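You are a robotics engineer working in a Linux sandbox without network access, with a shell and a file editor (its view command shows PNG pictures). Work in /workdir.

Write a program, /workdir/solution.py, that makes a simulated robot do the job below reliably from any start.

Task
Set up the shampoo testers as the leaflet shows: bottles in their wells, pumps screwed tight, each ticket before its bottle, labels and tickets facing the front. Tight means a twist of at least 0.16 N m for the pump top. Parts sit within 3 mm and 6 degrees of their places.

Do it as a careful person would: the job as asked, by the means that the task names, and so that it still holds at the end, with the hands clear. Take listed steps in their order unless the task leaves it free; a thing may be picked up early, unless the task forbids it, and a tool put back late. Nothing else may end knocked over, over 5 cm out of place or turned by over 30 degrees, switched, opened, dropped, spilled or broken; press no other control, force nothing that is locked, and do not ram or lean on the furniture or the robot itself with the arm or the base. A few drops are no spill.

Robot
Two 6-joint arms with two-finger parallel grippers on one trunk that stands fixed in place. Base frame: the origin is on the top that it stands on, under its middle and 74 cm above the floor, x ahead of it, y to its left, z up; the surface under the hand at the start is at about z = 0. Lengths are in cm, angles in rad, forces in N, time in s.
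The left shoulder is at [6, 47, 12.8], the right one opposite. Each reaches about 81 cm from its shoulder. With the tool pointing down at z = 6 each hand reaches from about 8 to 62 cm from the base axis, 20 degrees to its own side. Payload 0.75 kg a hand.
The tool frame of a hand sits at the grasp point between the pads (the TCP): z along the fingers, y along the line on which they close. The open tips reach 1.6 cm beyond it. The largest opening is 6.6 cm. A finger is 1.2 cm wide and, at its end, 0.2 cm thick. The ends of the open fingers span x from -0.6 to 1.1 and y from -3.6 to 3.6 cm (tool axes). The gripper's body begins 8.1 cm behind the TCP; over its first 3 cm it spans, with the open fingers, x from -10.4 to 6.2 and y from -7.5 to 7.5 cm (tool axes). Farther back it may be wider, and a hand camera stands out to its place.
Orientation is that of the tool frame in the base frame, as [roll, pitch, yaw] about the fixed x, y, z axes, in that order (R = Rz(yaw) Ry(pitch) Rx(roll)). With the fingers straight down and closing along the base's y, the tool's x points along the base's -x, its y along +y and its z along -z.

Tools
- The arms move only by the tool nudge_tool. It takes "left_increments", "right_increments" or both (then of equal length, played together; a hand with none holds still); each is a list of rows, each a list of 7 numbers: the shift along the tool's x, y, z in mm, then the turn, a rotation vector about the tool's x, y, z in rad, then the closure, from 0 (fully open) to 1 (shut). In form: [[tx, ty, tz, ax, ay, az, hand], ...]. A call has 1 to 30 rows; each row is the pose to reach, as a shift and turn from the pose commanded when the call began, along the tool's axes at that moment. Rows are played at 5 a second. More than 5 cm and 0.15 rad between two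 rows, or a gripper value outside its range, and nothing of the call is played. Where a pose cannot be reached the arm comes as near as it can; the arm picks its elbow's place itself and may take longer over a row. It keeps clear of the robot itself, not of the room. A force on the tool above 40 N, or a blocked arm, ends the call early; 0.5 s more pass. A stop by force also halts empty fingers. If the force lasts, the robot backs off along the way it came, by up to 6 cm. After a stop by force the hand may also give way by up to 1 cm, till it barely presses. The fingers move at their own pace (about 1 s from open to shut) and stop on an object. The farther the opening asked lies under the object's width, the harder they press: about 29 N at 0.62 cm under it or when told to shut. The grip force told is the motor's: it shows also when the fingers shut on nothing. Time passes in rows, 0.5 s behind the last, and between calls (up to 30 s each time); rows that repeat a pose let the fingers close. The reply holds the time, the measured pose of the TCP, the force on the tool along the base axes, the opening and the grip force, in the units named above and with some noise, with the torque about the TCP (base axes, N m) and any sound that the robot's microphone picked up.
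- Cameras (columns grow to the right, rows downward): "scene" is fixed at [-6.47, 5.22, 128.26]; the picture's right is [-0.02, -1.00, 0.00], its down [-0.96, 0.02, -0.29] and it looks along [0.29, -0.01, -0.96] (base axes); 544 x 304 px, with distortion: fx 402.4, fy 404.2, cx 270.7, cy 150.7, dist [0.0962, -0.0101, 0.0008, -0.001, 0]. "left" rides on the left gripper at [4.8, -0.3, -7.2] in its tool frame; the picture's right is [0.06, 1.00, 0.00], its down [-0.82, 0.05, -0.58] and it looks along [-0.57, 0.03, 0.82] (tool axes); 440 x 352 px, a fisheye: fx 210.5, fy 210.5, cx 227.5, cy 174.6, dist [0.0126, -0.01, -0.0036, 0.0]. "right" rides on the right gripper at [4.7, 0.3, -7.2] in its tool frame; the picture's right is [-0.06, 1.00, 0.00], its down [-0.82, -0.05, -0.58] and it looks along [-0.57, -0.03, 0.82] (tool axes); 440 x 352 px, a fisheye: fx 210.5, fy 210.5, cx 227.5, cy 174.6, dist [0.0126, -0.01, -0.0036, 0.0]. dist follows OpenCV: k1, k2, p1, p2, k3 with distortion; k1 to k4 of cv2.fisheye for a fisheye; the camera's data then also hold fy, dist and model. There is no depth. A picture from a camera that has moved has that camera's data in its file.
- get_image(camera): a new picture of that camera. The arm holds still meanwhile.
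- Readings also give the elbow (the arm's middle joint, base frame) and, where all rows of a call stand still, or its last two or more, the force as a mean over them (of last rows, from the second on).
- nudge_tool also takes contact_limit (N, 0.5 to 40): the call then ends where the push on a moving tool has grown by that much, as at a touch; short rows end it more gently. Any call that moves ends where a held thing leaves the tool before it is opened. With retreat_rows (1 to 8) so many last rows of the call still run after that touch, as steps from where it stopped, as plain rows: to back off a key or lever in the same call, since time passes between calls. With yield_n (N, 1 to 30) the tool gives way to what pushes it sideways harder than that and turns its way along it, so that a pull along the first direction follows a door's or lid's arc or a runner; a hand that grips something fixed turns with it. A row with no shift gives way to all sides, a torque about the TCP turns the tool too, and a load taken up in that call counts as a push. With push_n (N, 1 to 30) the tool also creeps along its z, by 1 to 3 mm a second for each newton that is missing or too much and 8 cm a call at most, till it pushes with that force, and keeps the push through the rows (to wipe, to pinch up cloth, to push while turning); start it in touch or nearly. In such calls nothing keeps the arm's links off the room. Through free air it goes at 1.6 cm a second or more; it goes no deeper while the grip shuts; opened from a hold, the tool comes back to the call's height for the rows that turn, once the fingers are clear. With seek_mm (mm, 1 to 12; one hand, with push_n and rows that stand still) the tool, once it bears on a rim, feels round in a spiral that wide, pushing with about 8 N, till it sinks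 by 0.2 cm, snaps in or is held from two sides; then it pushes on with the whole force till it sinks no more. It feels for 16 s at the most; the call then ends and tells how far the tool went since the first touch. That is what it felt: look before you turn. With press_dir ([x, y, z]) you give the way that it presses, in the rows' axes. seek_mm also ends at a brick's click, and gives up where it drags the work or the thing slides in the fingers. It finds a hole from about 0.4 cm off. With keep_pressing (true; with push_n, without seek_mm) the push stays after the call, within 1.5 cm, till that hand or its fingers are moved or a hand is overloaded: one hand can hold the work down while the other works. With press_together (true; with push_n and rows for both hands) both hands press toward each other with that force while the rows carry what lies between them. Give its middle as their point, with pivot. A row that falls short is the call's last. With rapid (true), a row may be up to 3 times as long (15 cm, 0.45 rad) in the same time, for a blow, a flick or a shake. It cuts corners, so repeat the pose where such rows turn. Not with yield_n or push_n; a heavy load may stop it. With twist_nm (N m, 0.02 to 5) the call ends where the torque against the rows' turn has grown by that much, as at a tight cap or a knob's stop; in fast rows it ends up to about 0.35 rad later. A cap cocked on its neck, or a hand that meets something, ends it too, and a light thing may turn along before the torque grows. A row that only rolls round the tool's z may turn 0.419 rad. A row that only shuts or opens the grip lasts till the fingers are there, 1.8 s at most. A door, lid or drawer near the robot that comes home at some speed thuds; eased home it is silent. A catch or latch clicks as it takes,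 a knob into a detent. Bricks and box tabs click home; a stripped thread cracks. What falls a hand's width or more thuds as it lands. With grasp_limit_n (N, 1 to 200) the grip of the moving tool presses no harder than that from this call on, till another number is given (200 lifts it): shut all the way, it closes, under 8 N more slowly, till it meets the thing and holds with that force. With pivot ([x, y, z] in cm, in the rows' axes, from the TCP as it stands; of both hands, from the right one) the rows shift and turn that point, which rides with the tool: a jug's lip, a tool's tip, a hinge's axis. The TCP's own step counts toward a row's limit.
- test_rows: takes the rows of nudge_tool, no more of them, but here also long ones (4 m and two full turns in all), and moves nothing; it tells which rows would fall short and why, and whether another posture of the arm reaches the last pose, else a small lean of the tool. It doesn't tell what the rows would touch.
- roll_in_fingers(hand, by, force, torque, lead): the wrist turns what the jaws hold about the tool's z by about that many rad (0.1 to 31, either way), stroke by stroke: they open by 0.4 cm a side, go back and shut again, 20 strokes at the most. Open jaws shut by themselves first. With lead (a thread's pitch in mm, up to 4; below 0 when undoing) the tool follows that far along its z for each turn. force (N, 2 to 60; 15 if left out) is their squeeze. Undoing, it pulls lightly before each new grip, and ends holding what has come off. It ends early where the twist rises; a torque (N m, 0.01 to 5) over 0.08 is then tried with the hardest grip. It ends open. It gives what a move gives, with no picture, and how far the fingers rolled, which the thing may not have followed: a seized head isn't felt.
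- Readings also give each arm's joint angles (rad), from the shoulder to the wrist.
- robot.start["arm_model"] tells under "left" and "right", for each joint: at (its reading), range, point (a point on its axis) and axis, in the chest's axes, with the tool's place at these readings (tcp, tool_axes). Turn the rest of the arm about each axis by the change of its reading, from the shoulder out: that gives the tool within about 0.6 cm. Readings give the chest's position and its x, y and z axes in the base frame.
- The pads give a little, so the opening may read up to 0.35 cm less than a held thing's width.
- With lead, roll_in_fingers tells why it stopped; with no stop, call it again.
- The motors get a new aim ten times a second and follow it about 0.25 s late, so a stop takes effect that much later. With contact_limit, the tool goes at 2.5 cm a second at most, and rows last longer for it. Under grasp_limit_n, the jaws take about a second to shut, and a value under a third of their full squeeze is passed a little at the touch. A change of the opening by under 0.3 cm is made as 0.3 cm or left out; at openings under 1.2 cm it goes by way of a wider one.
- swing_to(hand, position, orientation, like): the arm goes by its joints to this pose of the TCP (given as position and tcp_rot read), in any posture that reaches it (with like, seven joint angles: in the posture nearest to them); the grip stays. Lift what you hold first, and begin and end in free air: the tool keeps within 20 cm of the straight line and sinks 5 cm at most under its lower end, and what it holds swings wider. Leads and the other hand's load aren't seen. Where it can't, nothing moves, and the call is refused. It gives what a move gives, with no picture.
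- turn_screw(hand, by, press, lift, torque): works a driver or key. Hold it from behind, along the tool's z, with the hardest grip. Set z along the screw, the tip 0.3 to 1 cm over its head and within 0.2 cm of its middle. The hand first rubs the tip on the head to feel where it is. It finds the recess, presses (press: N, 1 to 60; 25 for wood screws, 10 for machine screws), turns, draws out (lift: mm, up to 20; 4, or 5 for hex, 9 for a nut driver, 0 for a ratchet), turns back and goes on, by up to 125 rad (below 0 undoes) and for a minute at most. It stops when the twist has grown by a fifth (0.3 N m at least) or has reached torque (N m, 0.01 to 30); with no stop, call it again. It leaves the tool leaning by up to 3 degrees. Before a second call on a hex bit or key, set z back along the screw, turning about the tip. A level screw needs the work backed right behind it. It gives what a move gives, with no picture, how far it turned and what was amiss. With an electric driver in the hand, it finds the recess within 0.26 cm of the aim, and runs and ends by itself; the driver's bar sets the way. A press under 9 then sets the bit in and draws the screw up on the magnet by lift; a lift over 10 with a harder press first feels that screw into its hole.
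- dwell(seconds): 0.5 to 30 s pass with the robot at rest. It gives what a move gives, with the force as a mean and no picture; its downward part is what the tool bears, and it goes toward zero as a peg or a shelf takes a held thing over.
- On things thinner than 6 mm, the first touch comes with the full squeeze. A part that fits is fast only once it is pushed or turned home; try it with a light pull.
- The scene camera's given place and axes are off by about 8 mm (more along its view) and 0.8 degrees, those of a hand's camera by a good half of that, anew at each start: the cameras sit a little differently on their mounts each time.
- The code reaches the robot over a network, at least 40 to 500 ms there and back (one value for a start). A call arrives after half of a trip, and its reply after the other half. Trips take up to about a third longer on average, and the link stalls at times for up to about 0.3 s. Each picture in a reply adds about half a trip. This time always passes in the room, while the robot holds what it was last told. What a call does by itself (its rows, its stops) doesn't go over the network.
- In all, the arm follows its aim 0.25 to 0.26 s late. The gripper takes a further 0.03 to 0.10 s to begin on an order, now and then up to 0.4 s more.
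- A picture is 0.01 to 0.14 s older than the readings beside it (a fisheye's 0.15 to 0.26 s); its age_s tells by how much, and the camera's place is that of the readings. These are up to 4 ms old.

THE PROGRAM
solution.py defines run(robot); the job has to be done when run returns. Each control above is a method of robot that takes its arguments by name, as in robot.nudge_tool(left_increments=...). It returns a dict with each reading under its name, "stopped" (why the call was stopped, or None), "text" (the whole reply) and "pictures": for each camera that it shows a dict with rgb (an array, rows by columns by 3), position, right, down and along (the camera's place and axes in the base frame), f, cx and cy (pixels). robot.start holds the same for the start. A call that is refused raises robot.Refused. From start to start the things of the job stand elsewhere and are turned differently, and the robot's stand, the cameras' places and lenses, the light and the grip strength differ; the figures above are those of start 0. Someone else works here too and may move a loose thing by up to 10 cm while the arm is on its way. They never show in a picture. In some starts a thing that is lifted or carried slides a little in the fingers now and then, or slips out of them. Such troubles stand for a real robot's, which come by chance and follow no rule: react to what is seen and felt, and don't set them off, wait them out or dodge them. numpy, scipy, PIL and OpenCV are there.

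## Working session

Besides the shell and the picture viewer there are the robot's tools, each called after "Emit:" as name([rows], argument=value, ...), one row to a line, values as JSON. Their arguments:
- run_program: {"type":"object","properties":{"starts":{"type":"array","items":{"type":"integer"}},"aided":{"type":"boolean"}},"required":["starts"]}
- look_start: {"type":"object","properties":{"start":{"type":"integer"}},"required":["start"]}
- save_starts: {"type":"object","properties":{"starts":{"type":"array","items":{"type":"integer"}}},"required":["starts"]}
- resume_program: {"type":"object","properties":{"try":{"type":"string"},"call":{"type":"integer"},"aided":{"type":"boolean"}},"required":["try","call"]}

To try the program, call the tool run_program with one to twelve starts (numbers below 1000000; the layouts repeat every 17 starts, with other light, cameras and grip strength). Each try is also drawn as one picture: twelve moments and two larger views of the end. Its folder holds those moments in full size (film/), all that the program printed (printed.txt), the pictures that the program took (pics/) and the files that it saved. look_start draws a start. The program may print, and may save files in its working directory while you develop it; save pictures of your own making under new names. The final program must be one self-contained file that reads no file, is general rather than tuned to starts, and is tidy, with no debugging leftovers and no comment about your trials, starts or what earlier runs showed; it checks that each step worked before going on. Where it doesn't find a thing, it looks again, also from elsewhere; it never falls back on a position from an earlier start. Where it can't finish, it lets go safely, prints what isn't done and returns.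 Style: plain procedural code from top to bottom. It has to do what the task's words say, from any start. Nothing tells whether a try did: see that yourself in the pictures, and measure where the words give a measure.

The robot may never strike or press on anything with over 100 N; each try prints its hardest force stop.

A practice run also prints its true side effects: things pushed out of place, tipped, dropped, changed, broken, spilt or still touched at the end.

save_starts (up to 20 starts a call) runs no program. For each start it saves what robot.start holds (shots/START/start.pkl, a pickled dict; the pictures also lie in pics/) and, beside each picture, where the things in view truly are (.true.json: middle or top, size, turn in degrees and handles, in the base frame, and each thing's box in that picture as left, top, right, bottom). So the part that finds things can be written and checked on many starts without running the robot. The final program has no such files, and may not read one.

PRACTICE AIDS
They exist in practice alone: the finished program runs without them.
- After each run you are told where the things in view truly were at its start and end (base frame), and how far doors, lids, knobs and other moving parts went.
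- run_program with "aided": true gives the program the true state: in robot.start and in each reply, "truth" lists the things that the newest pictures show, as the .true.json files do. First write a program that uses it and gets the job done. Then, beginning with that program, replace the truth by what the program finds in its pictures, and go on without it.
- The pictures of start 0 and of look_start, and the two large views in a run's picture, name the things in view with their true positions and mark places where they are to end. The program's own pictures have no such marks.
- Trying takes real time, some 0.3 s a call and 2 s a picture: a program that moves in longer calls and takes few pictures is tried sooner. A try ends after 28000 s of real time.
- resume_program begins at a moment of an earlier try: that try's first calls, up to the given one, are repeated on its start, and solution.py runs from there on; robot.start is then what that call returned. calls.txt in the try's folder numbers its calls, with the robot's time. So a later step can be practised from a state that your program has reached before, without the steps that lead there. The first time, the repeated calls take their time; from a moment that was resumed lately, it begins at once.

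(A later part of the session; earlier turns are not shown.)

```bash
cd /workdir && cat src/g_move.py src/h_plan.py src/i_find.py
```

```text
# ---------------------------------------------------------------- moving the arms
# The joints are soft: each command is set off by the expected sag, and by the friction against
# the way in which a joint is driven. Friction and a bias are learnt from where the arm rests.

SAG = np.array([0, 3.2, 2.5, 20, 14, 0]) / 1000
FRICTION = np.array([4, 11, 9, 2.5, 3, 5.5]) / 1000
hands = {}


def begin_hands(start):
    for side in MIRROR:
        hands[side] = dict(command=reading(start, side), closure=0, way=np.zeros(6),
                           bias=np.zeros(6), friction=FRICTION)


def sag(side, q):
    T, axes, points = links(side, q)
    weights = [((points[1] + points[2]) / 2, .8, 2), (.55 * points[2] + .45 * points[3], .75, 4),
               (points[3] + 7 * T[:3, 2], .75, 6)]
    return SAG * sum(mass * .098 * (np.cross(centre - points, [0, 0, -1]) * axes).sum(1)
                     * (np.arange(6) < joints) for centre, mass, joints in weights)


def command_for(side, q):
    hand = hands[side]
    return forward(side, q - nodes[side + ' arm']['offsets'] - sag(side, q)
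                   + hand['friction'] * hand['way'] + hand['bias'])


def note(reply):
    take_readings(reply)
    return reply


def send(robot, side, commands, **options):
    """Plays these commanded poses, one row each."""
    hand = hands[side]
    for first in range(0, len(commands), 30):
        steps = [pose_step(inv(hand['command']) @ T) for T in commands[first:first + 30]]
        rows = [[*(10 * step[:3]).tolist(), *step[3:].tolist(), hand['closure']] for step in steps]
        reply = note(robot.nudge_tool(**{side + '_increments': rows}, **options))
        hand['command'] = commands[first:first + 30][-1]
        if reply['stopped']:
            get_in_step(robot, side)
            break
    return reply


def timed(side, path, speed):
    """Spreads a path over rows, starting and ending gently. The speed is in cm a row."""
    poses = [forward(side, q) for q in path]
    lengths = [max(distance, 32 * angle, 20 * abs(b - a).max(), 1e-6) for a, b, (distance, angle)
               in zip(path, path[1:], map(apart, poses, poses[1:]))]
    along = np.r_[0, np.cumsum(lengths)]
    count = int(np.ceil(along[-1] / speed)) + (2 if along[-1] > speed / 2 else 0)
    pace = np.minimum(np.minimum(np.arange(count) + 1, count - np.arange(count)), 3) if count > 4 \
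        else np.ones(count)
    marks = np.cumsum(pace) / pace.sum() * along[-1]
    return np.array([np.interp(marks, along, column) for column in np.array(path).T]).T


def play(robot, side, path, speed=3, driven=1, **options):
    hand, commands, last = hands[side], [], path[0]
    for q in timed(side, path, speed):
        hand['way'] = driven * np.where(abs(q - last) > 3e-4, np.sign(q - last), hand['way'])
        commands.append(command_for(side, q))
        last = q
    while True:
        distance, angle = apart(hand['command'], commands[0])
        if distance < 4.5 and angle < .14:
            break
        commands.insert(0, between(hand['command'], commands[0], .5))
    return send(robot, side, commands + commands[-1:] * 2, **options)


def joints_for(side, T):
    return inverse(side, T @ inv(nodes[side]['T']))


def settle(robot, side, T, tolerance=.12, tries=4):
    """Corrects the pose of a hand in free air. Returns how far off it is left.

    Only the joints that matter are driven; the others rest in the middle of their friction."""
    hand = hands[side]
    for attempt in range(tries + 1):
        now, H = true_joints(side), place(side)
        miss = np.r_[(T - H)[:3, 3], 8 * turn_of(T[:3, :3] @ H[:3, :3].T)]
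        if norm(miss) < tolerance or attempt == tries:
            return norm(miss)
        _, axes, points = links(side, now)
        J = np.c_[np.cross(axes, H[:3, 3] - points), 8 * axes].T
        step = np.linalg.solve(J.T @ J + 9 * np.eye(6), J.T @ miss)
        step *= abs(step) * norm(J, axis=0) > .25 * norm(miss)
        hand['way'] = np.sign(step)
        send(robot, side, [command_for(side, now + step)] * 3)
        short = np.clip(now + step - true_joints(side), -.008, .008)
        hand['friction'] = np.clip(hand['friction'] + .35 * short * hand['way'], FRICTION / 2,
                                   2 * FRICTION)
        hand['bias'] = np.clip(hand['bias'] + .35 * short, -.012, .012)


def get_in_step(robot, side):
    """Makes the commanded pose known again; the hand stays where it is."""
    hand = hands[side]
    hand.update(way=np.zeros(6), bias=np.zeros(6))
    T = hand['command'] = command_for(side, true_joints(side))
    note(robot.swing_to(hand=side, position=T[:3, 3].tolist(),
                        orientation=Rotation.from_matrix(T[:3, :3]).as_euler('xyz').tolist(),
                        like=np.insert(inverse(side, T), 2, 0).tolist()))


def relax(robot, side):
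    """Takes the strain off a hand that presses on something."""
    play(robot, side, [true_joints(side)] * 2, driven=0)


def set_opening(robot, side, opening, **options):
    hands[side]['closure'] = float(np.clip(1 - opening / FULL_OPENING, 0, 1))
    return send(robot, side, [hands[side]['command']] * 2, **options)


def slide(robot, side, T, speed=1.5, **options):
    """Moves the hand in a straight line."""
    goal = T @ inv(nodes[side]['T'])
    return play(robot, side, straight(side, forward(side, true_joints(side)), goal), speed, **options)


def reach(robot, side, T, tolerance):
    """Moves the hand a short way and corrects its pose. Tells whether nothing was in the way."""
    slide(robot, side, T, 1)
    return apart(place(side), T)[0] < 1.3 and settle(robot, side, T, tolerance, 5) < .5


def go_to(robot, side, T, upright=False, but=(), speed=3):
    """Moves the hand to a pose on a clear path. Tells whether it got there."""
    goal = joints_for(side, T)
    if joint_room(goal) < 0:
        return False
    path = find_path(side, true_joints(side), goal, nodes[side + ' arm']['opening'],
                     obstacles(side, but), load_spheres(side), upright)
    hands[side]['bias'] = np.zeros(6)
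    if path is None or play(robot, side, path, speed)['stopped']:
        return False
    if apart(place(side), T)[0] > 1.2:
        get_in_step(robot, side)
    return True


def park(robot, side):
    return (apart(place(side), PARKED[side])[0] < 4
            or go_to(robot, side, PARKED[side], speed=4))


def travel(robot, side, T, **options):
    """Only one arm is out at a time."""
    return park(robot, OTHER[side]) and go_to(robot, side, T, **options)


# ---------------------------------------------------------------- planning a move of a thing
# A grasp is the tool's pose in the thing's frame. The ease of a step runs from 0 (impossible)
# to 1 (ample room for the arm and its joints).

APPROACH = 5.5
LIFT = {'bottle': 3.6, 'ticket': 2.8, 'pump': 2}
ENTRY = {'bottle': 3.6, 'ticket': 2.5, 'pump': 9.8}


def family(name):
    return next(word for word in LIFT if word in name)


def make_grasp(T, width, opening, cost, final=True):
    return dict(T=T, width=width, opening=opening, cost=cost, final=final)


def pump_roll(T):
    """The turn about a pump's axis that brings its x on top."""
    return np.arctan2(T[2, 1], T[2, 0])


def grasps_of(name):
    T, out = place(name), []
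    if family(name) == 'bottle':
        for quarter in range(4):
            for tilt in (0, -15, 15, -30, 30, -45, 45, -60, 60):
                G = pose(rz(quarter * np.pi / 2) @ ry(rad(tilt)) @ DOWN, (0, 0, 7.2))
                out += [make_grasp(G, 4.32, opening, (tilt / 60) ** 2 + 6.2 - opening)
                        for opening in (6.2, 5.5)]
    elif family(name) == 'ticket':
        for half in (0, np.pi):
            for tilt in (0, -12, 12, -25, 25, -40, 40):
                G = pose(rz(half) @ ry(rad(tilt)) @ DOWN, (0, 0, TICKET_TOP - 1.1))
                out.append(make_grasp(G @ shift(z=-1.3), .3, 1.7, (tilt / 45) ** 2))
    else:
        for flip in (0, np.pi):
            for tilt in range(40, 141, 10):
                for lean in (0, -12, 12):
                    G = pose(rz(pump_roll(T) + rad(lean)) @ ry(rad(tilt)) @ DOWN @ rz(flip),
                             (0, 0, .8)) @ shift(z=-1 if lean else -.55)
                    cost = ((tilt - 65) / 60) ** 2 + abs(lean) / 15 + .2 * (flip == 0)
                    out.append(make_grasp(G, 3.1, 4.1 if lean else 4.6, cost, tilt <= 90))
                for lean in (0, -25, 25, -45, 45):
                    for z, width in ((-1.2, .9), (-4, .4), (-6.5, .4)):
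                        G = pose(rz(pump_roll(T) + rad(lean)) @ ry(rad(tilt)) @ DOWN @ rz(flip),
                                 (0, 0, z)) @ shift(z=-1)
                        cost = 1 + ((tilt - 90) / 70) ** 2 + abs(lean) / 60 - z / 8
                        out.append(make_grasp(G, width, width + 1.3, cost, False))
    own = room_of(SHAPES[nodes[name]['kind']]['boxes'])
    return sorted((g for g in out if gaps(hand_spheres(g['T'], g['opening']), own).min() > .1),
                  key=lambda g: g['cost'])


def ease(side, poses, opening, room, load=None):
    postures, least = [], 1
    for T in poses:
        postures.append(inverse(side, T))
        least = min(least, (joint_room(postures[-1]) - .03) / .15)
        if least <= 0:
            return 0
    if abs(np.diff(postures, axis=0)).max(initial=0) > 1.2:
        return 0
    for q in postures:
        least = min(least, clearance(side, q, opening, room, load) - .1)
        if least <= 0:
            return 0
    return least


def ease_at(side, name, grasp, T, height, room, free_room):
    """The ease of reaching a thing at T with open fingers and of moving it above there."""
    at = T @ grasp['T']
    least = ease(side, [at @ shift(z=-back) for back in (0, 1.8, 3.6, APPROACH)], grasp['opening'],
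                 room)
    if least:
        load = filling(nodes[name]['kind'])
        load[:, :3] = apply(inv(grasp['T']), load[:, :3])
        least = min(least, ease(side, [shift(z=height * s) @ at for s in (.5, 1)], grasp['width'],
                                room))
        lifted = np.c_[apply(shift(z=height) @ at, load[:, :3]), load[:, 3]]
        least *= gaps(lifted, free_room).min() > .1
    return least


def resting_places(name, room):
    """Poses in which a thing can be put down for a while, the roomier ones first."""
    T = place(name)
    if family(name) == 'ticket':
        slots = [place('rest') @ shift(k * REST_PITCH, 0, REST_FLOOR) for k in (-1, 0, 1)]
        taken = [place(other)[:3, 3] for other in things() if 'ticket' in other and other != name]
        return [S @ pose(rz(half)) for S in slots for half in (0, np.pi)
                if all(norm(p - S[:3, 3]) > 4 for p in taken)]
    lying = np.eye(4)
    if family(name) == 'pump':
        roll = pump_roll(T)
        nozzle = np.clip(wrap(roll + np.pi / 2), -1.8, 1.8)
        lying = pose(ry(-np.pi / 2) @ rz(np.pi / 2 - nozzle), (0, 0, COLLAR_RADIUS))
    spheres, found = filling(nodes[name]['kind']), []
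    for x in range(12, 50, 3):
        for y in range(-36, 40, 3):
            for yaw in rad(np.arange(0, 360, 30)):
                X = flat_pose(x, y, yaw) @ lying
                gap = gaps(np.c_[apply(X, spheres[:, :3]), spheres[:, 3]], room).min()
                if gap > 2.5:
                    found.append((norm(X[:2, 3] - T[:2, 3]) / 15 - min(gap, 6) / 2, X))
    return [X for _, X in sorted(found, key=lambda entry: entry[0])]


def can_carry(side, name, grasp, start, end, room):
    load = filling(nodes[name]['kind'])
    load[:, :3] = apply(inv(grasp['T']), load[:, :3])
    a, b = (inverse(side, T @ grasp['T']) for T in (start, end))
    upright = family(name) == 'bottle' and start[2, 2] > .9
    return find_path(side, a, b, grasp['width'], room, load, upright) is not None


def plan_move(name, goals, banned=()):
    """The next move of a thing: to one of the goals if possible, else to a resting place.

    Returns the arm, the grasp, the thing's next pose and whether that is a goal; or None."""
    T, kind, grasps = place(name), family(name), grasps_of(name)
    rooms = {side: obstacles(side, [name]) for side in MIRROR}
    start = shift(z=LIFT[kind]) @ T

    def scored(side, grasp, X, height):
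        value = ease_at(side, name, grasp, X, height, rooms[side], rooms[side])
        return 2 * (1 - value) ** 2 if value else None

    picks, ends, direct = [], [], []
    for side in MIRROR:
        for grasp in grasps:
            pick = scored(side, grasp, T, LIFT[kind])
            if pick is not None:
                picks.append((grasp['cost'] + pick, side, grasp))
            if grasp['final']:
                costs = [(scored(side, grasp, X, ENTRY[kind]), k) for k, X in enumerate(goals)]
                costs = sorted((grasp['cost'] + cost, k) for cost, k in costs if cost is not None)
                if costs:
                    ends.append((costs[0][0], side, grasp))
                if pick is not None:
                    direct += [(pick + cost, side, grasp, goals[k]) for cost, k in costs[:3]]
    picks, ends, direct = (sorted(entries, key=lambda entry: entry[0])
                           for entries in (picks, ends, direct))
    best = None
    for cost, side, grasp, X in direct[:12]:
        if can_carry(side, name, grasp, start, shift(z=ENTRY[kind]) @ X, rooms[side]):
            best = dict(cost=cost, side=side, grasp=grasp, to=X, final=True)
            break
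    if best and best['cost'] < 1.6 or not picks:
        return best
    detours = []
    for X in resting_places(name, rooms['left']):
        first = next(((cost + put, side, grasp) for cost, side, grasp in picks[:10]
                      for put in [scored(side, grasp, X, LIFT[kind])] if put is not None), None)
        second = first and next((cost + pick for cost, side, grasp in ends[:24]
                                 for pick in [scored(side, grasp, X, LIFT[kind])]
                                 if pick is not None), 5)
        if first:
            detours.append((1 + first[0] + second, first[1], first[2], X))
            if sum(entry[0] < picks[0][0] + 4 for entry in detours) >= 25:
                break
    for cost, side, grasp, X in sorted(detours, key=lambda entry: entry[0])[:12]:
        if best and best['cost'] < cost:
            break
        if can_carry(side, name, grasp, start, shift(z=LIFT[kind]) @ X, rooms[side]):
            return dict(cost=cost, side=side, grasp=grasp, to=X, final=False)
    return best


# ---------------------------------------------------------------- finding things on the top
# The views vote on the colour at each point of a level grid. Where the votes form a thing's
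# cross-section, its shape is matched to the pictures.

CELL = 0.5
TINTS = {'fig': .26 * unit(HUES['fig']), 'olive': .28 * unit(HUES['olive']),
         'almond': .48 * unit(HUES['almond']), 'wood': .25 * unit(HUES['almond'])}
TOP_TINT = np.array([-.06, 0, .06])
GRID = np.stack(np.meshgrid(np.arange(-4, 70, CELL), np.arange(-48, 66, CELL), indexing='ij'), -1)


def ramp(value, low, high):
    return np.clip((value - low) / (high - low), 0, 1).astype(np.float32)


def likeness(view, colour):
    """For each pixel, how much it looks like this colour (0 to 1)."""
    if colour not in view:
        light = view['image'].mean(2)
        tint = view['image'] / (light[..., None] + .08)
        tint -= tint.mean(2, keepdims=True)
        if colour == 'dark':
            view[colour] = ramp(light, .75, .55) * ramp(norm(tint, axis=2), .3, .15)
        elif colour == 'white':
            view[colour] = (ramp(tint[..., 0] - tint[..., 2], .03, .1) * ramp(light, .5, .8)
                            * ramp(norm(tint, axis=2), .3, .2))
        elif colour == 'odd':
            view[colour] = np.maximum(ramp(abs(light - .95), .35, .5), ramp(norm(tint, axis=2), .05, .09))
        else:
            along = (tint + TOP_TINT) @ unit(TINTS[colour])
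            view[colour] = (ramp(along / norm(TINTS[colour]), .4, .9)
                            * ramp(along / (norm(tint + TOP_TINT, axis=2) + 1e-6), .72, .87))
    return view[colour]


def unexplained(view, known):
    """Marks the free pixels that show none of the known things."""
    mask = view['mask'].copy()
    for kind, T in known:
        for local, half, _ in SHAPES[kind]['boxes']:
            points = np.stack(np.meshgrid(*[np.linspace(-h, h, 2 + int(h)) for h in half]), -1)
            X = apply(inv(view['pose']) @ T @ local, points.reshape(-1, 3))
            X = X[X[:, 2] > .2 * norm(X, axis=1)]
            if len(X):
                cv2.fillConvexPoly(mask, cv2.convexHull(project(view, X).astype(np.int32)), 0)
    return cv2.erode(mask, np.ones((3, 3), np.uint8))


def votes(views, masks, colour, height):
    """The mean likeness over the grid at this height, with more weight on the nearer views."""
    points, total, weights = np.dstack([GRID, np.full(GRID.shape[:2], height)]), 0, .05
    for view, mask in zip(views, masks):
        uv = pixels(view, points)
        weight = (sample(mask, uv, cv2.INTER_NEAREST)
                  * view['f'] / 6 / np.maximum(norm(points - view['pose'][:3, 3], axis=-1), 25))
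        total, weights = total + weight * sample(likeness(view, colour), uv), weights + weight
    return (total / weights).astype(np.float32)


def peaks(scores, poses, shifts, count):
    """The best distinct poses. The scores are indexed by pose and by the two axes of shifts."""
    found = []
    similar = np.array([[apart(A, B)[1] < .6 for A in poses] for B in poses])
    while len(found) < count and scores.max() > 0:
        k, i, j = np.unravel_index(scores.argmax(), scores.shape)
        found.append(shift(*shifts[i, j]) @ poses[k])
        scores[similar[k]] *= norm(shifts - shifts[i, j], axis=2) > 3.5
    return found


def by_colour(views, kind, colour, poses, heights, count, allowed=True, known=()):
    """The likeliest places of a thing on the grid, tried in each of the poses."""
    reach = CELL * np.ceil(norm(SHAPES[kind]['point'], axis=1).max() / CELL + 4)
    offsets = np.arange(-reach, reach + CELL / 2, CELL)
    patch = np.stack(np.meshgrid(offsets, offsets, indexing='ij'), -1).reshape(-1, 2)
    masks = [unexplained(view, known) for view in views]
    layers, scores = [votes(views, masks, colour, z) for z in heights], []
    for T in poses:
        room = room_of([(T @ local, half, r) for local, half, r in SHAPES[kind]['boxes']])
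        gap = np.array([gaps(np.c_[patch, np.tile([z, 0], (len(patch), 1))], room) for z in heights])
        inside, round_it = ramp(gap, .3, -.1), (gap > .6) & (gap < 1.9)
        kernels = inside / inside.sum() - round_it / round_it.sum()
        scores.append(sum(cv2.filter2D(layer, -1, kernel.reshape(len(offsets), -1),
                                       borderType=cv2.BORDER_CONSTANT)
                          for layer, kernel in zip(layers, kernels)))
    return peaks(np.array(scores) * allowed - .12, poses, GRID, count)


def by_edges(views, kind, poses, reach, count, step=CELL):
    """The likeliest places of a thing within reach (along x and y) of any of the poses."""
    shifts = np.stack(np.meshgrid(*[np.arange(-r, r + .1, step) for r in reach], indexing='ij'), -1)
    moves = np.c_[shifts.reshape(-1, 2), np.zeros(shifts[..., 0].size)]
    scores = [edge_scores(views, kind, T, (), np.c_[moves @ T[:3, :3], 0 * moves]) for T in poses]
    return peaks(np.reshape(scores, (len(poses), *shifts.shape[:2])), poses, shifts, count)


def turned(T, step_deg, span_deg=360):
    return [pose(rz(yaw)) @ T for yaw in rad(np.arange(0, span_deg, step_deg))]


def shown(view, kind, T, others=()):
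    """How much of a thing's edges a view should show."""
    i = visible_edges(view, kind, T, others)
    return edge_geometry(view, kind, T, i)[2].sum() if len(i) else 0


def face_colour(views, colour, T, points, others):
    """The mean likeness at points on a face that looks along -y, and how well it was seen."""
    points, total, weights = apply(T, points), 0, 0
    for view in views:
        eye, uv = view['pose'][:3, 3], pixels(view, points)
        weight = (ramp(unit(points - eye) @ T[:3, 1], .2, .55) * view['f'] / 6
                  / norm(points - eye, axis=1) * sample(view['mask'], uv, cv2.INTER_NEAREST))
        for other in others:
            weight *= ~blocked(eye, points, *other)
        total += (weight * sample(likeness(view, colour), uv)).mean()
        weights += weight.mean()
    return total / (weights + 1e-6), weights


def patch_of(x, y, z):
    """Points that cover a range of x and of z."""
    return np.array([[a, y, b] for a in np.linspace(*x, 5) for b in np.linspace(*z, 5)])
```

```bash
cd /workdir && cat src/j_things.py src/k_look.py
```

```text
# ---------------------------------------------------------------- the things of the job

LEVEL = np.eye(4)
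LYING_PUMP = pose(ry(np.pi / 2), (0, 0, COLLAR_RADIUS))
LYING_BOTTLE = pose(ry(np.pi / 2), (0, 0, 2.16))
LYING_TICKET = pose(rx(np.pi / 2), (0, 0, .15))
LEAFLET_BOTTLES = [(-3.1, 21.7), (.3, 21), (3.7, 20.2)]
PUMPS = ['pump 1', 'pump 2', 'pump 3']
WORK_AREA = (GRID[..., 0] > 2) & (GRID[..., 0] < 64) & (GRID[..., 1] < 54)


def is_known(name):
    return name in nodes and nodes[name]['kind'] is not None


def area_round(point, radius):
    return norm(GRID - point[:2], axis=2) < radius


def learn_from(views, name):
    """Tracks a thing through earlier views, the fullest first, to refine it and the cameras."""
    now, kind, good = belief['reply'], nodes[name]['kind'], 0
    for view in sorted(views, key=lambda v: -shown(v, kind, place(name))):
        take_readings(view['reply'])
        good += track(view, name, .6)['good']
    for view in views:
        take_readings(view['reply'])
        view['pose'] = place(view['camera'] + ' camera')
    take_readings(now)
    return good


def best_fit(views, kind, guesses, covariance_of):
    fits = [match(views, kind, T, covariance_of(T), surroundings()) for T in guesses]
    return max((fit for fit in fits if fit['amount'] > 15), key=lambda fit: fit['quality'],
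               default=dict(quality=0))


def find_stand(views):
    """The stand comes first: it tells how the cameras really sit."""
    for T in by_colour(views, 'stand', 'dark', turned(LEVEL, 5, 180), [STAND_TOP - .1], 1,
                       GRID[..., 0] > 14):
        fullest, scores = sorted(views, key=lambda view: -shown(view, 'stand', T))[:4], []
        for X in turned(LEVEL, 180):
            add_node('stand', T @ X, loose_on_top(T, 2, 4), None, 'stand')
            scores.append(np.mean([
                match([view], 'stand', T @ X, uncertainty('stand', view['camera'] + ' camera'))['quality']
                for view in fullest]))
        add_node('stand', T @ pose(rz(np.pi * np.argmax(scores))), loose_on_top(T, 2, 4), None, 'stand')
        if max(scores) < .65 or learn_from(views, 'stand') < 2:
            forget('stand')


def find_fixture(views, name, area=WORK_AREA):
    if name == 'leaflet':
        guesses = by_edges(views, name, [flat_pose(60, 8, rad(yaw)) for yaw in range(-110, -69, 4)],
                           (14, 30), 4, 1)
    else:
        colour, heights = {'rest': ('wood', [1, 2]), 'holder': ('white', [.3, 9.6])}[name]
        guesses = by_colour(views, name, colour, turned(LEVEL, 5, 180), heights, 3, area)
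    fit = best_fit(views, name, guesses, lambda T: loose_on_top(T, 1, 4))
    if fit['quality'] > .37:
        add_node(name, fit['T'], loose_on_top(fit['T'], .3, 1), None, name)


def read_leaflet(views):
    """The hues from left to right, as seen from the stand's front; None if they are unclear."""
    face = place('leaflet') @ LEAFLET_FACE @ inv(front_face(0))
    seen = [{hue: face_colour(views, hue, face, patch_of((x - .5, x + .8), 0, (z - 1, z + 1.4)), ())[0]
             for hue in HUES} for x, z in LEAFLET_BOTTLES]
    scores = {order: sum(colours[hue] for colours, hue in zip(seen, order))
              for order in permutations(HUES)}
    first, second = sorted(scores, key=scores.get, reverse=True)[:2]
    belief['lf'] = scores[first], scores[second]
    if scores[first] > .5 and scores[first] > scores[second] + .15:
        return first


def find_bottle(views, hue, area=WORK_AREA):
    body = hue + ' body'
    guesses = (by_colour(views, body, hue, turned(LEVEL, 15, 90), [2, 5, 8], 2, area)
               + by_colour(views, body, hue, turned(LYING_BOTTLE, 10), [1, 3], 2, area))
    fit = best_fit(views, body, guesses, lambda T: loose_on_top(T, .8, 12))
    if fit['quality'] > .5:
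        add_node(hue + ' bottle', fit['T'], loose_on_top(fit['T'], .25, 3), None, body)


def rest_slots():
    return [place('rest') @ shift(k * REST_PITCH, 0, REST_FLOOR) for k in (-1, 0, 1)]


def find_ticket(views, hue):
    card, face = hue + ' card', patch_of((-2.7, 2.7), -.16, (2.1, 4.9))
    colours = [max(face_colour(views, hue, T @ X, face, surroundings())[0] for X in turned(LEVEL, 180))
               for T in rest_slots()]
    belief['tc'] = colours
    fit = best_fit(views, card, [rest_slots()[np.argmax(colours)]],
                   lambda T: spread((.3, .2, .1), (5, .5, 2)))
    if fit['quality'] > .4:
        add_node(hue + ' ticket', inv(place('rest')) @ fit['T'],
                 spread((.2, .1, .05), (3, .5, 1.5)), 'rest', card)


def find_pumps(views, names, area=WORK_AREA):
    """Pumps are white: on the top they show by their colour, on the holder by their edges."""
    guesses = by_colour(views, 'pump axis', 'white', turned(LYING_PUMP, 10), [1.5], 9 * len(names),
                        area, surroundings())
    if is_known('holder'):
        H = place('holder')
        guesses += by_edges(views, 'pump axis', [shift(*H[:2, 3], .4) @ T for T in turned(LYING_PUMP, 15)],
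                            abs(H[:2, :2]) @ [5, 12], 8)
    fits = [match(views, 'pump axis', T, spread(.5, (7, 7, FIXED)), surroundings()) for T in guesses]
    names = list(names)
    for fit in sorted(fits, key=lambda fit: -fit['quality'] * min(fit['amount'] / 100, 1)):
        collar = apply(fit['T'], [0, 0, .9])
        free = gaps(np.array([[*collar, 0]]), room_of(boxes_of(things()))).min() > 1
        if names and free and fit['quality'] > .45 and 1 < collar[2] < 4:
            add_node(names.pop(0), fit['T'], spread(.3, (3, 3, FIXED)), None, 'pump axis')
            belief.setdefault('pq', []).append(fit['quality'])


def turn_node(name, angle, kind):
    """Turns a thing's own frame about its z, once its front is known."""
    node, F = nodes[name], np.eye(len(belief['P']))
    F[node['slot'], node['slot']] = adjoint(pose(rz(-angle)))
    belief['P'] = F @ belief['P'] @ F.T
    node.update(T=node['T'] @ pose(rz(angle)), kind=kind)


def find_label(views, name):
    """The label is on the side that least shows the thing's hue. Tells whether that is clear."""
    hue, plain = name.split()[0], []
    sides, label = ((4, patch_of((-1, 1), -2.17, (4.6, 7.8))) if 'bottle' in name
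                    else (2, patch_of((-2, 2), -.16, (2.8, 4.2))))
    for X in turned(LEVEL, 360 / sides):
        colour, weight = face_colour(views, hue, place(name) @ X, label, surroundings([name]))
        plain.append((colour * weight + .06) / (weight + .15))
    first, second = sorted(plain)[:2]
    belief['plain'] = plain
    if second - first > .27 and first < .42:
        turn_node(name, np.argmin(plain) * 2 * np.pi / sides, name)
        return True
    return False


def find_nozzle(views, name):
    """Tries the pump's nozzle all round its axis. Tells whether one way fits clearly best."""
    rolls, T = rad(np.arange(0, 360, 15)), place(name)
    fits = [match(views, 'nozzle', T @ pose(rz(roll)), spread(.06, (.5, .5, 6)),
                  surroundings([name]) + [('pump axis', T)]) for roll in rolls]
    scores = np.array([fit['quality'] * fit['amount'] / (fit['amount'] + 8) for fit in fits])
    best = scores.argmax()
    belief['nz'] = (scores[best], scores[abs(wrap(rolls - rolls[best])) > .7].max())
    if scores[best] > max(.45, .1 + scores[abs(wrap(rolls - rolls[best])) > .7].max()):
        turn_node(name, yaw_of(inv(T) @ fits[best]['T']), 'pump')
        loosen(name, spread(FIXED, (FIXED, FIXED, 6)))
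        return True
    return False


def map_clutter(views):
    """Whatever else stands on the top counts as a box as high as a bottle."""
    known = surroundings()
    odd = votes(views, [unexplained(view, known) for view in views], 'odd', 1) > .6
    cells = np.c_[GRID.reshape(-1, 2), np.tile([1.5, 0], (odd.size, 1))]
    odd &= (gaps(cells, room_of(boxes_of(things()) + ROBOT_BOXES)) > 3).reshape(odd.shape)
    odd &= (GRID[..., 0] > 4) & ~area_round(SHOULDER['left'], 19) & ~area_round(SHOULDER['right'], 19)
    odd = cv2.morphologyEx(np.uint8(odd), cv2.MORPH_OPEN, np.ones((5, 5), np.uint8))
    belief['clutter'] = []
    for outline in cv2.findContours(odd, cv2.RETR_EXTERNAL, cv2.CHAIN_APPROX_NONE)[0]:
        corners = GRID[outline[:, 0, 1], outline[:, 0, 0]]
        low, high = corners.min(0), corners.max(0)
        belief['clutter'].append((shift(*(low + high) / 2), np.r_[(high - low) / 2 + .5, 11.5], 0))


# ---------------------------------------------------------------- looking about

SURVEY = {'left': [(18, 38), (16, 12), (34, 6), (50, 16), (46, 36), (33, 24)],
          'right': [(14, -26), (16, -4), (36, 4), (50, -4), (50, -27), (32, -20)]}
SURVEY_ROLLS = [-2.2, -.6, 1.2, 2.4, .4, -1.4]
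UNSEEN_ROOM = [(shift(60), np.array([42., 120, 12]), 0), (shift(30), np.array([60., 34, 12]), 0),
               (shift(80), np.array([28., 120, 28]), 0)]
IN_HAND_SLACK = spread(.4, 8)


def snapshot(robot, camera):
    note(robot.dwell(seconds=.5))
    return make_view(robot.get_image(camera=camera)['pictures'][camera], camera)


def slack_of(name):
    """How far a thing may have moved unnoticed."""
    parent = nodes[name]['parent']
    if parent in MIRROR:
        return IN_HAND_SLACK
    if parent:
        return spread(.2, 5)
    return loose_on_top(name, 1.2, 12) + (spread(.2, (4, 4, 25)) if 'pump' in name else 0)


def look(robot, side, names, least=.5):
    """Takes a picture, learns from the stand and these things, and tells which of them showed."""
    view = snapshot(robot, side)
    if 'stand' not in names and shown(view, 'stand', place('stand')) > 60:
        track(view, 'stand', .65)
    view['found'] = [name for name in names if track(view, name, least, slack_of(name))['good']]
    return view


def viewpoints(side, target, distance, flattest, count=500):
    """Free poses of the hand from which its camera has the target in view."""
    random, found = belief['random'], []
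    room, load, mount = obstacles(side), load_spheres(side), nodes[side + ' camera']['T'][:3, 3]
    for _ in range(count):
        slant = rad(flattest) * np.sqrt(random.uniform())
        R = (rz(random.uniform(-np.pi, np.pi)) @ ry(np.pi - slant)
             @ rz(random.uniform(-np.pi, np.pi)) @ ry(rad(14)))
        T = pose(R, target - R @ (mount + distance * np.array([-.24, 0, .97])))
        q = inverse(side, T)
        if (joint_room(q) > .1 and abs(q[3]) < 1.4
                and clearance(side, q, FULL_OPENING, room, load) > 2.5):
            found.append(T)
    return found


def survey(robot):
    """Views of the whole top, from high above and with the wrists turned in many ways."""
    views = []
    for side in MIRROR:
        for (x, y), roll in zip(SURVEY[side], SURVEY_ROLLS):
            poses = sorted(viewpoints(side, np.array([x, y, 0]), 34, 40), key=lambda T: (
                abs(inverse(side, T)[[3, 5]] - [0, roll]) @ [.5, 1]))
            if any(travel(robot, side, T, speed=4) for T in poses[:4]):
                views.append(snapshot(robot, side))
        park(robot, side)
    return views + [snapshot(robot, 'scene')]


def look_from_elsewhere(robot, target, earlier, names=(), distance=21):
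    """A view of the target from a side that the earlier views have not covered, or None."""
    covered = [unit(view['pose'][:3, 3] - target) for view in earlier
               if norm(view['pose'][:3, 3] - target) < 1.7 * distance
               and sample(view['mask'], pixels(view, target[None]), cv2.INTER_NEAREST)[0]]
    others = [(kind, T) for kind, T in surroundings(names)]
    options = []
    for side in MIRROR:
        far_off = apart(place(side), PARKED[side])[0] < 4
        for T in viewpoints(side, target, distance, 55):
            eye = (T @ nodes[side + ' camera']['T'])[:3, 3]
            novelty = min([norm(unit(eye - target) - way) for way in covered] + [.8])
            hidden = any(blocked(eye, target[None], *other)[0] for other in others)
            effort = .02 * norm(inverse(side, T) - true_joints(side)) + .15 * far_off
            options.append((effort - novelty + hidden, side, T))
    for _, side, T in sorted(options, key=lambda option: option[0])[:8]:
        if travel(robot, side, T, speed=4):
            return look(robot, side, names)


def middle_of(name):
    height = {'bottle': 6, 'ticket': 3.5, 'pump': 1}[family(name)]
    return apply(place(name), [0, 0, height])


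def study(robot, name, views):
    """Looks at a thing from new sides until its front is known. Tells whether it is."""
    views, close = list(views), 0
    for _ in range(7):
        if 'pump' in name:
            if close >= 2 and find_nozzle(views, name):
                return True
        elif find_label(views, name):
            return True
        view = look_from_elsewhere(robot, middle_of(name), views, [name])
        if view:
            views.append(view)
            close += bool(view['found'])
    return False


def find(views, name, area=WORK_AREA):
    if name == 'stand':
        find_stand(views)
    elif name in ('rest', 'holder', 'leaflet'):
        find_fixture(views, name, area)
    elif 'bottle' in name:
        find_bottle(views, name.split()[0], area)
    elif 'ticket' in name and is_known('rest'):
        find_ticket(views, name.split()[0])
    elif 'pump' in name:
        find_pumps(views, [pump for pump in PUMPS if not is_known(pump)], area)
    return is_known(name)


def explore(robot):
    """Finds all the things and reads the leaflet. Returns the hues from left to right, or None."""
    names = (['stand', 'rest', 'holder', 'leaflet']
             + [hue + part for part in (' bottle', ' ticket') for hue in HUES] + PUMPS)
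    views, order = [], None
    belief['clutter'] = UNSEEN_ROOM
    for _ in range(3):
        fresh = survey(robot)
        views += fresh
        if is_known('stand'):
            learn_from(fresh, 'stand')
        if is_known('stand') or find(views, 'stand'):
            missing = [name for name in names if not is_known(name) and not find(views, name)]
            order = is_known('leaflet') and read_leaflet(views)
            if order and not missing:
                break
    if not order:
        return None
    map_clutter(views)
    for name in names[4:]:
        if is_known(name) and not study(robot, name, views):
            lose(name)
    return order


def lose(name):
    """Gives up the belief in a thing's pose; only the place round which to search is kept."""
    nodes[name].update(last=place(name)[:3, 3] * [1, 1, 0], kind=None)


def locate(robot, name):
    """Makes sure that a thing's pose is known, searching for it anew if it was lost."""
    if is_known(name):
        return True
    clutter, last = belief['clutter'], nodes.get(name, {}).get('last')
    for attempt in range(3):
        belief['clutter'] = clutter + UNSEEN_ROOM[:2]
        if last is None or attempt == 2:
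            views, area = survey(robot), WORK_AREA
            learn_from(views, 'stand')
        else:
            views, area = [], WORK_AREA & area_round(last, 16 + 10 * attempt)
            for _ in range(4):
                views += filter(None, [look_from_elsewhere(robot, last, views, distance=33)])
        belief['clutter'] = clutter
        if views and find(views, name, area):
            if study(robot, name, views):
                return True
            lose(name)
    return False
```

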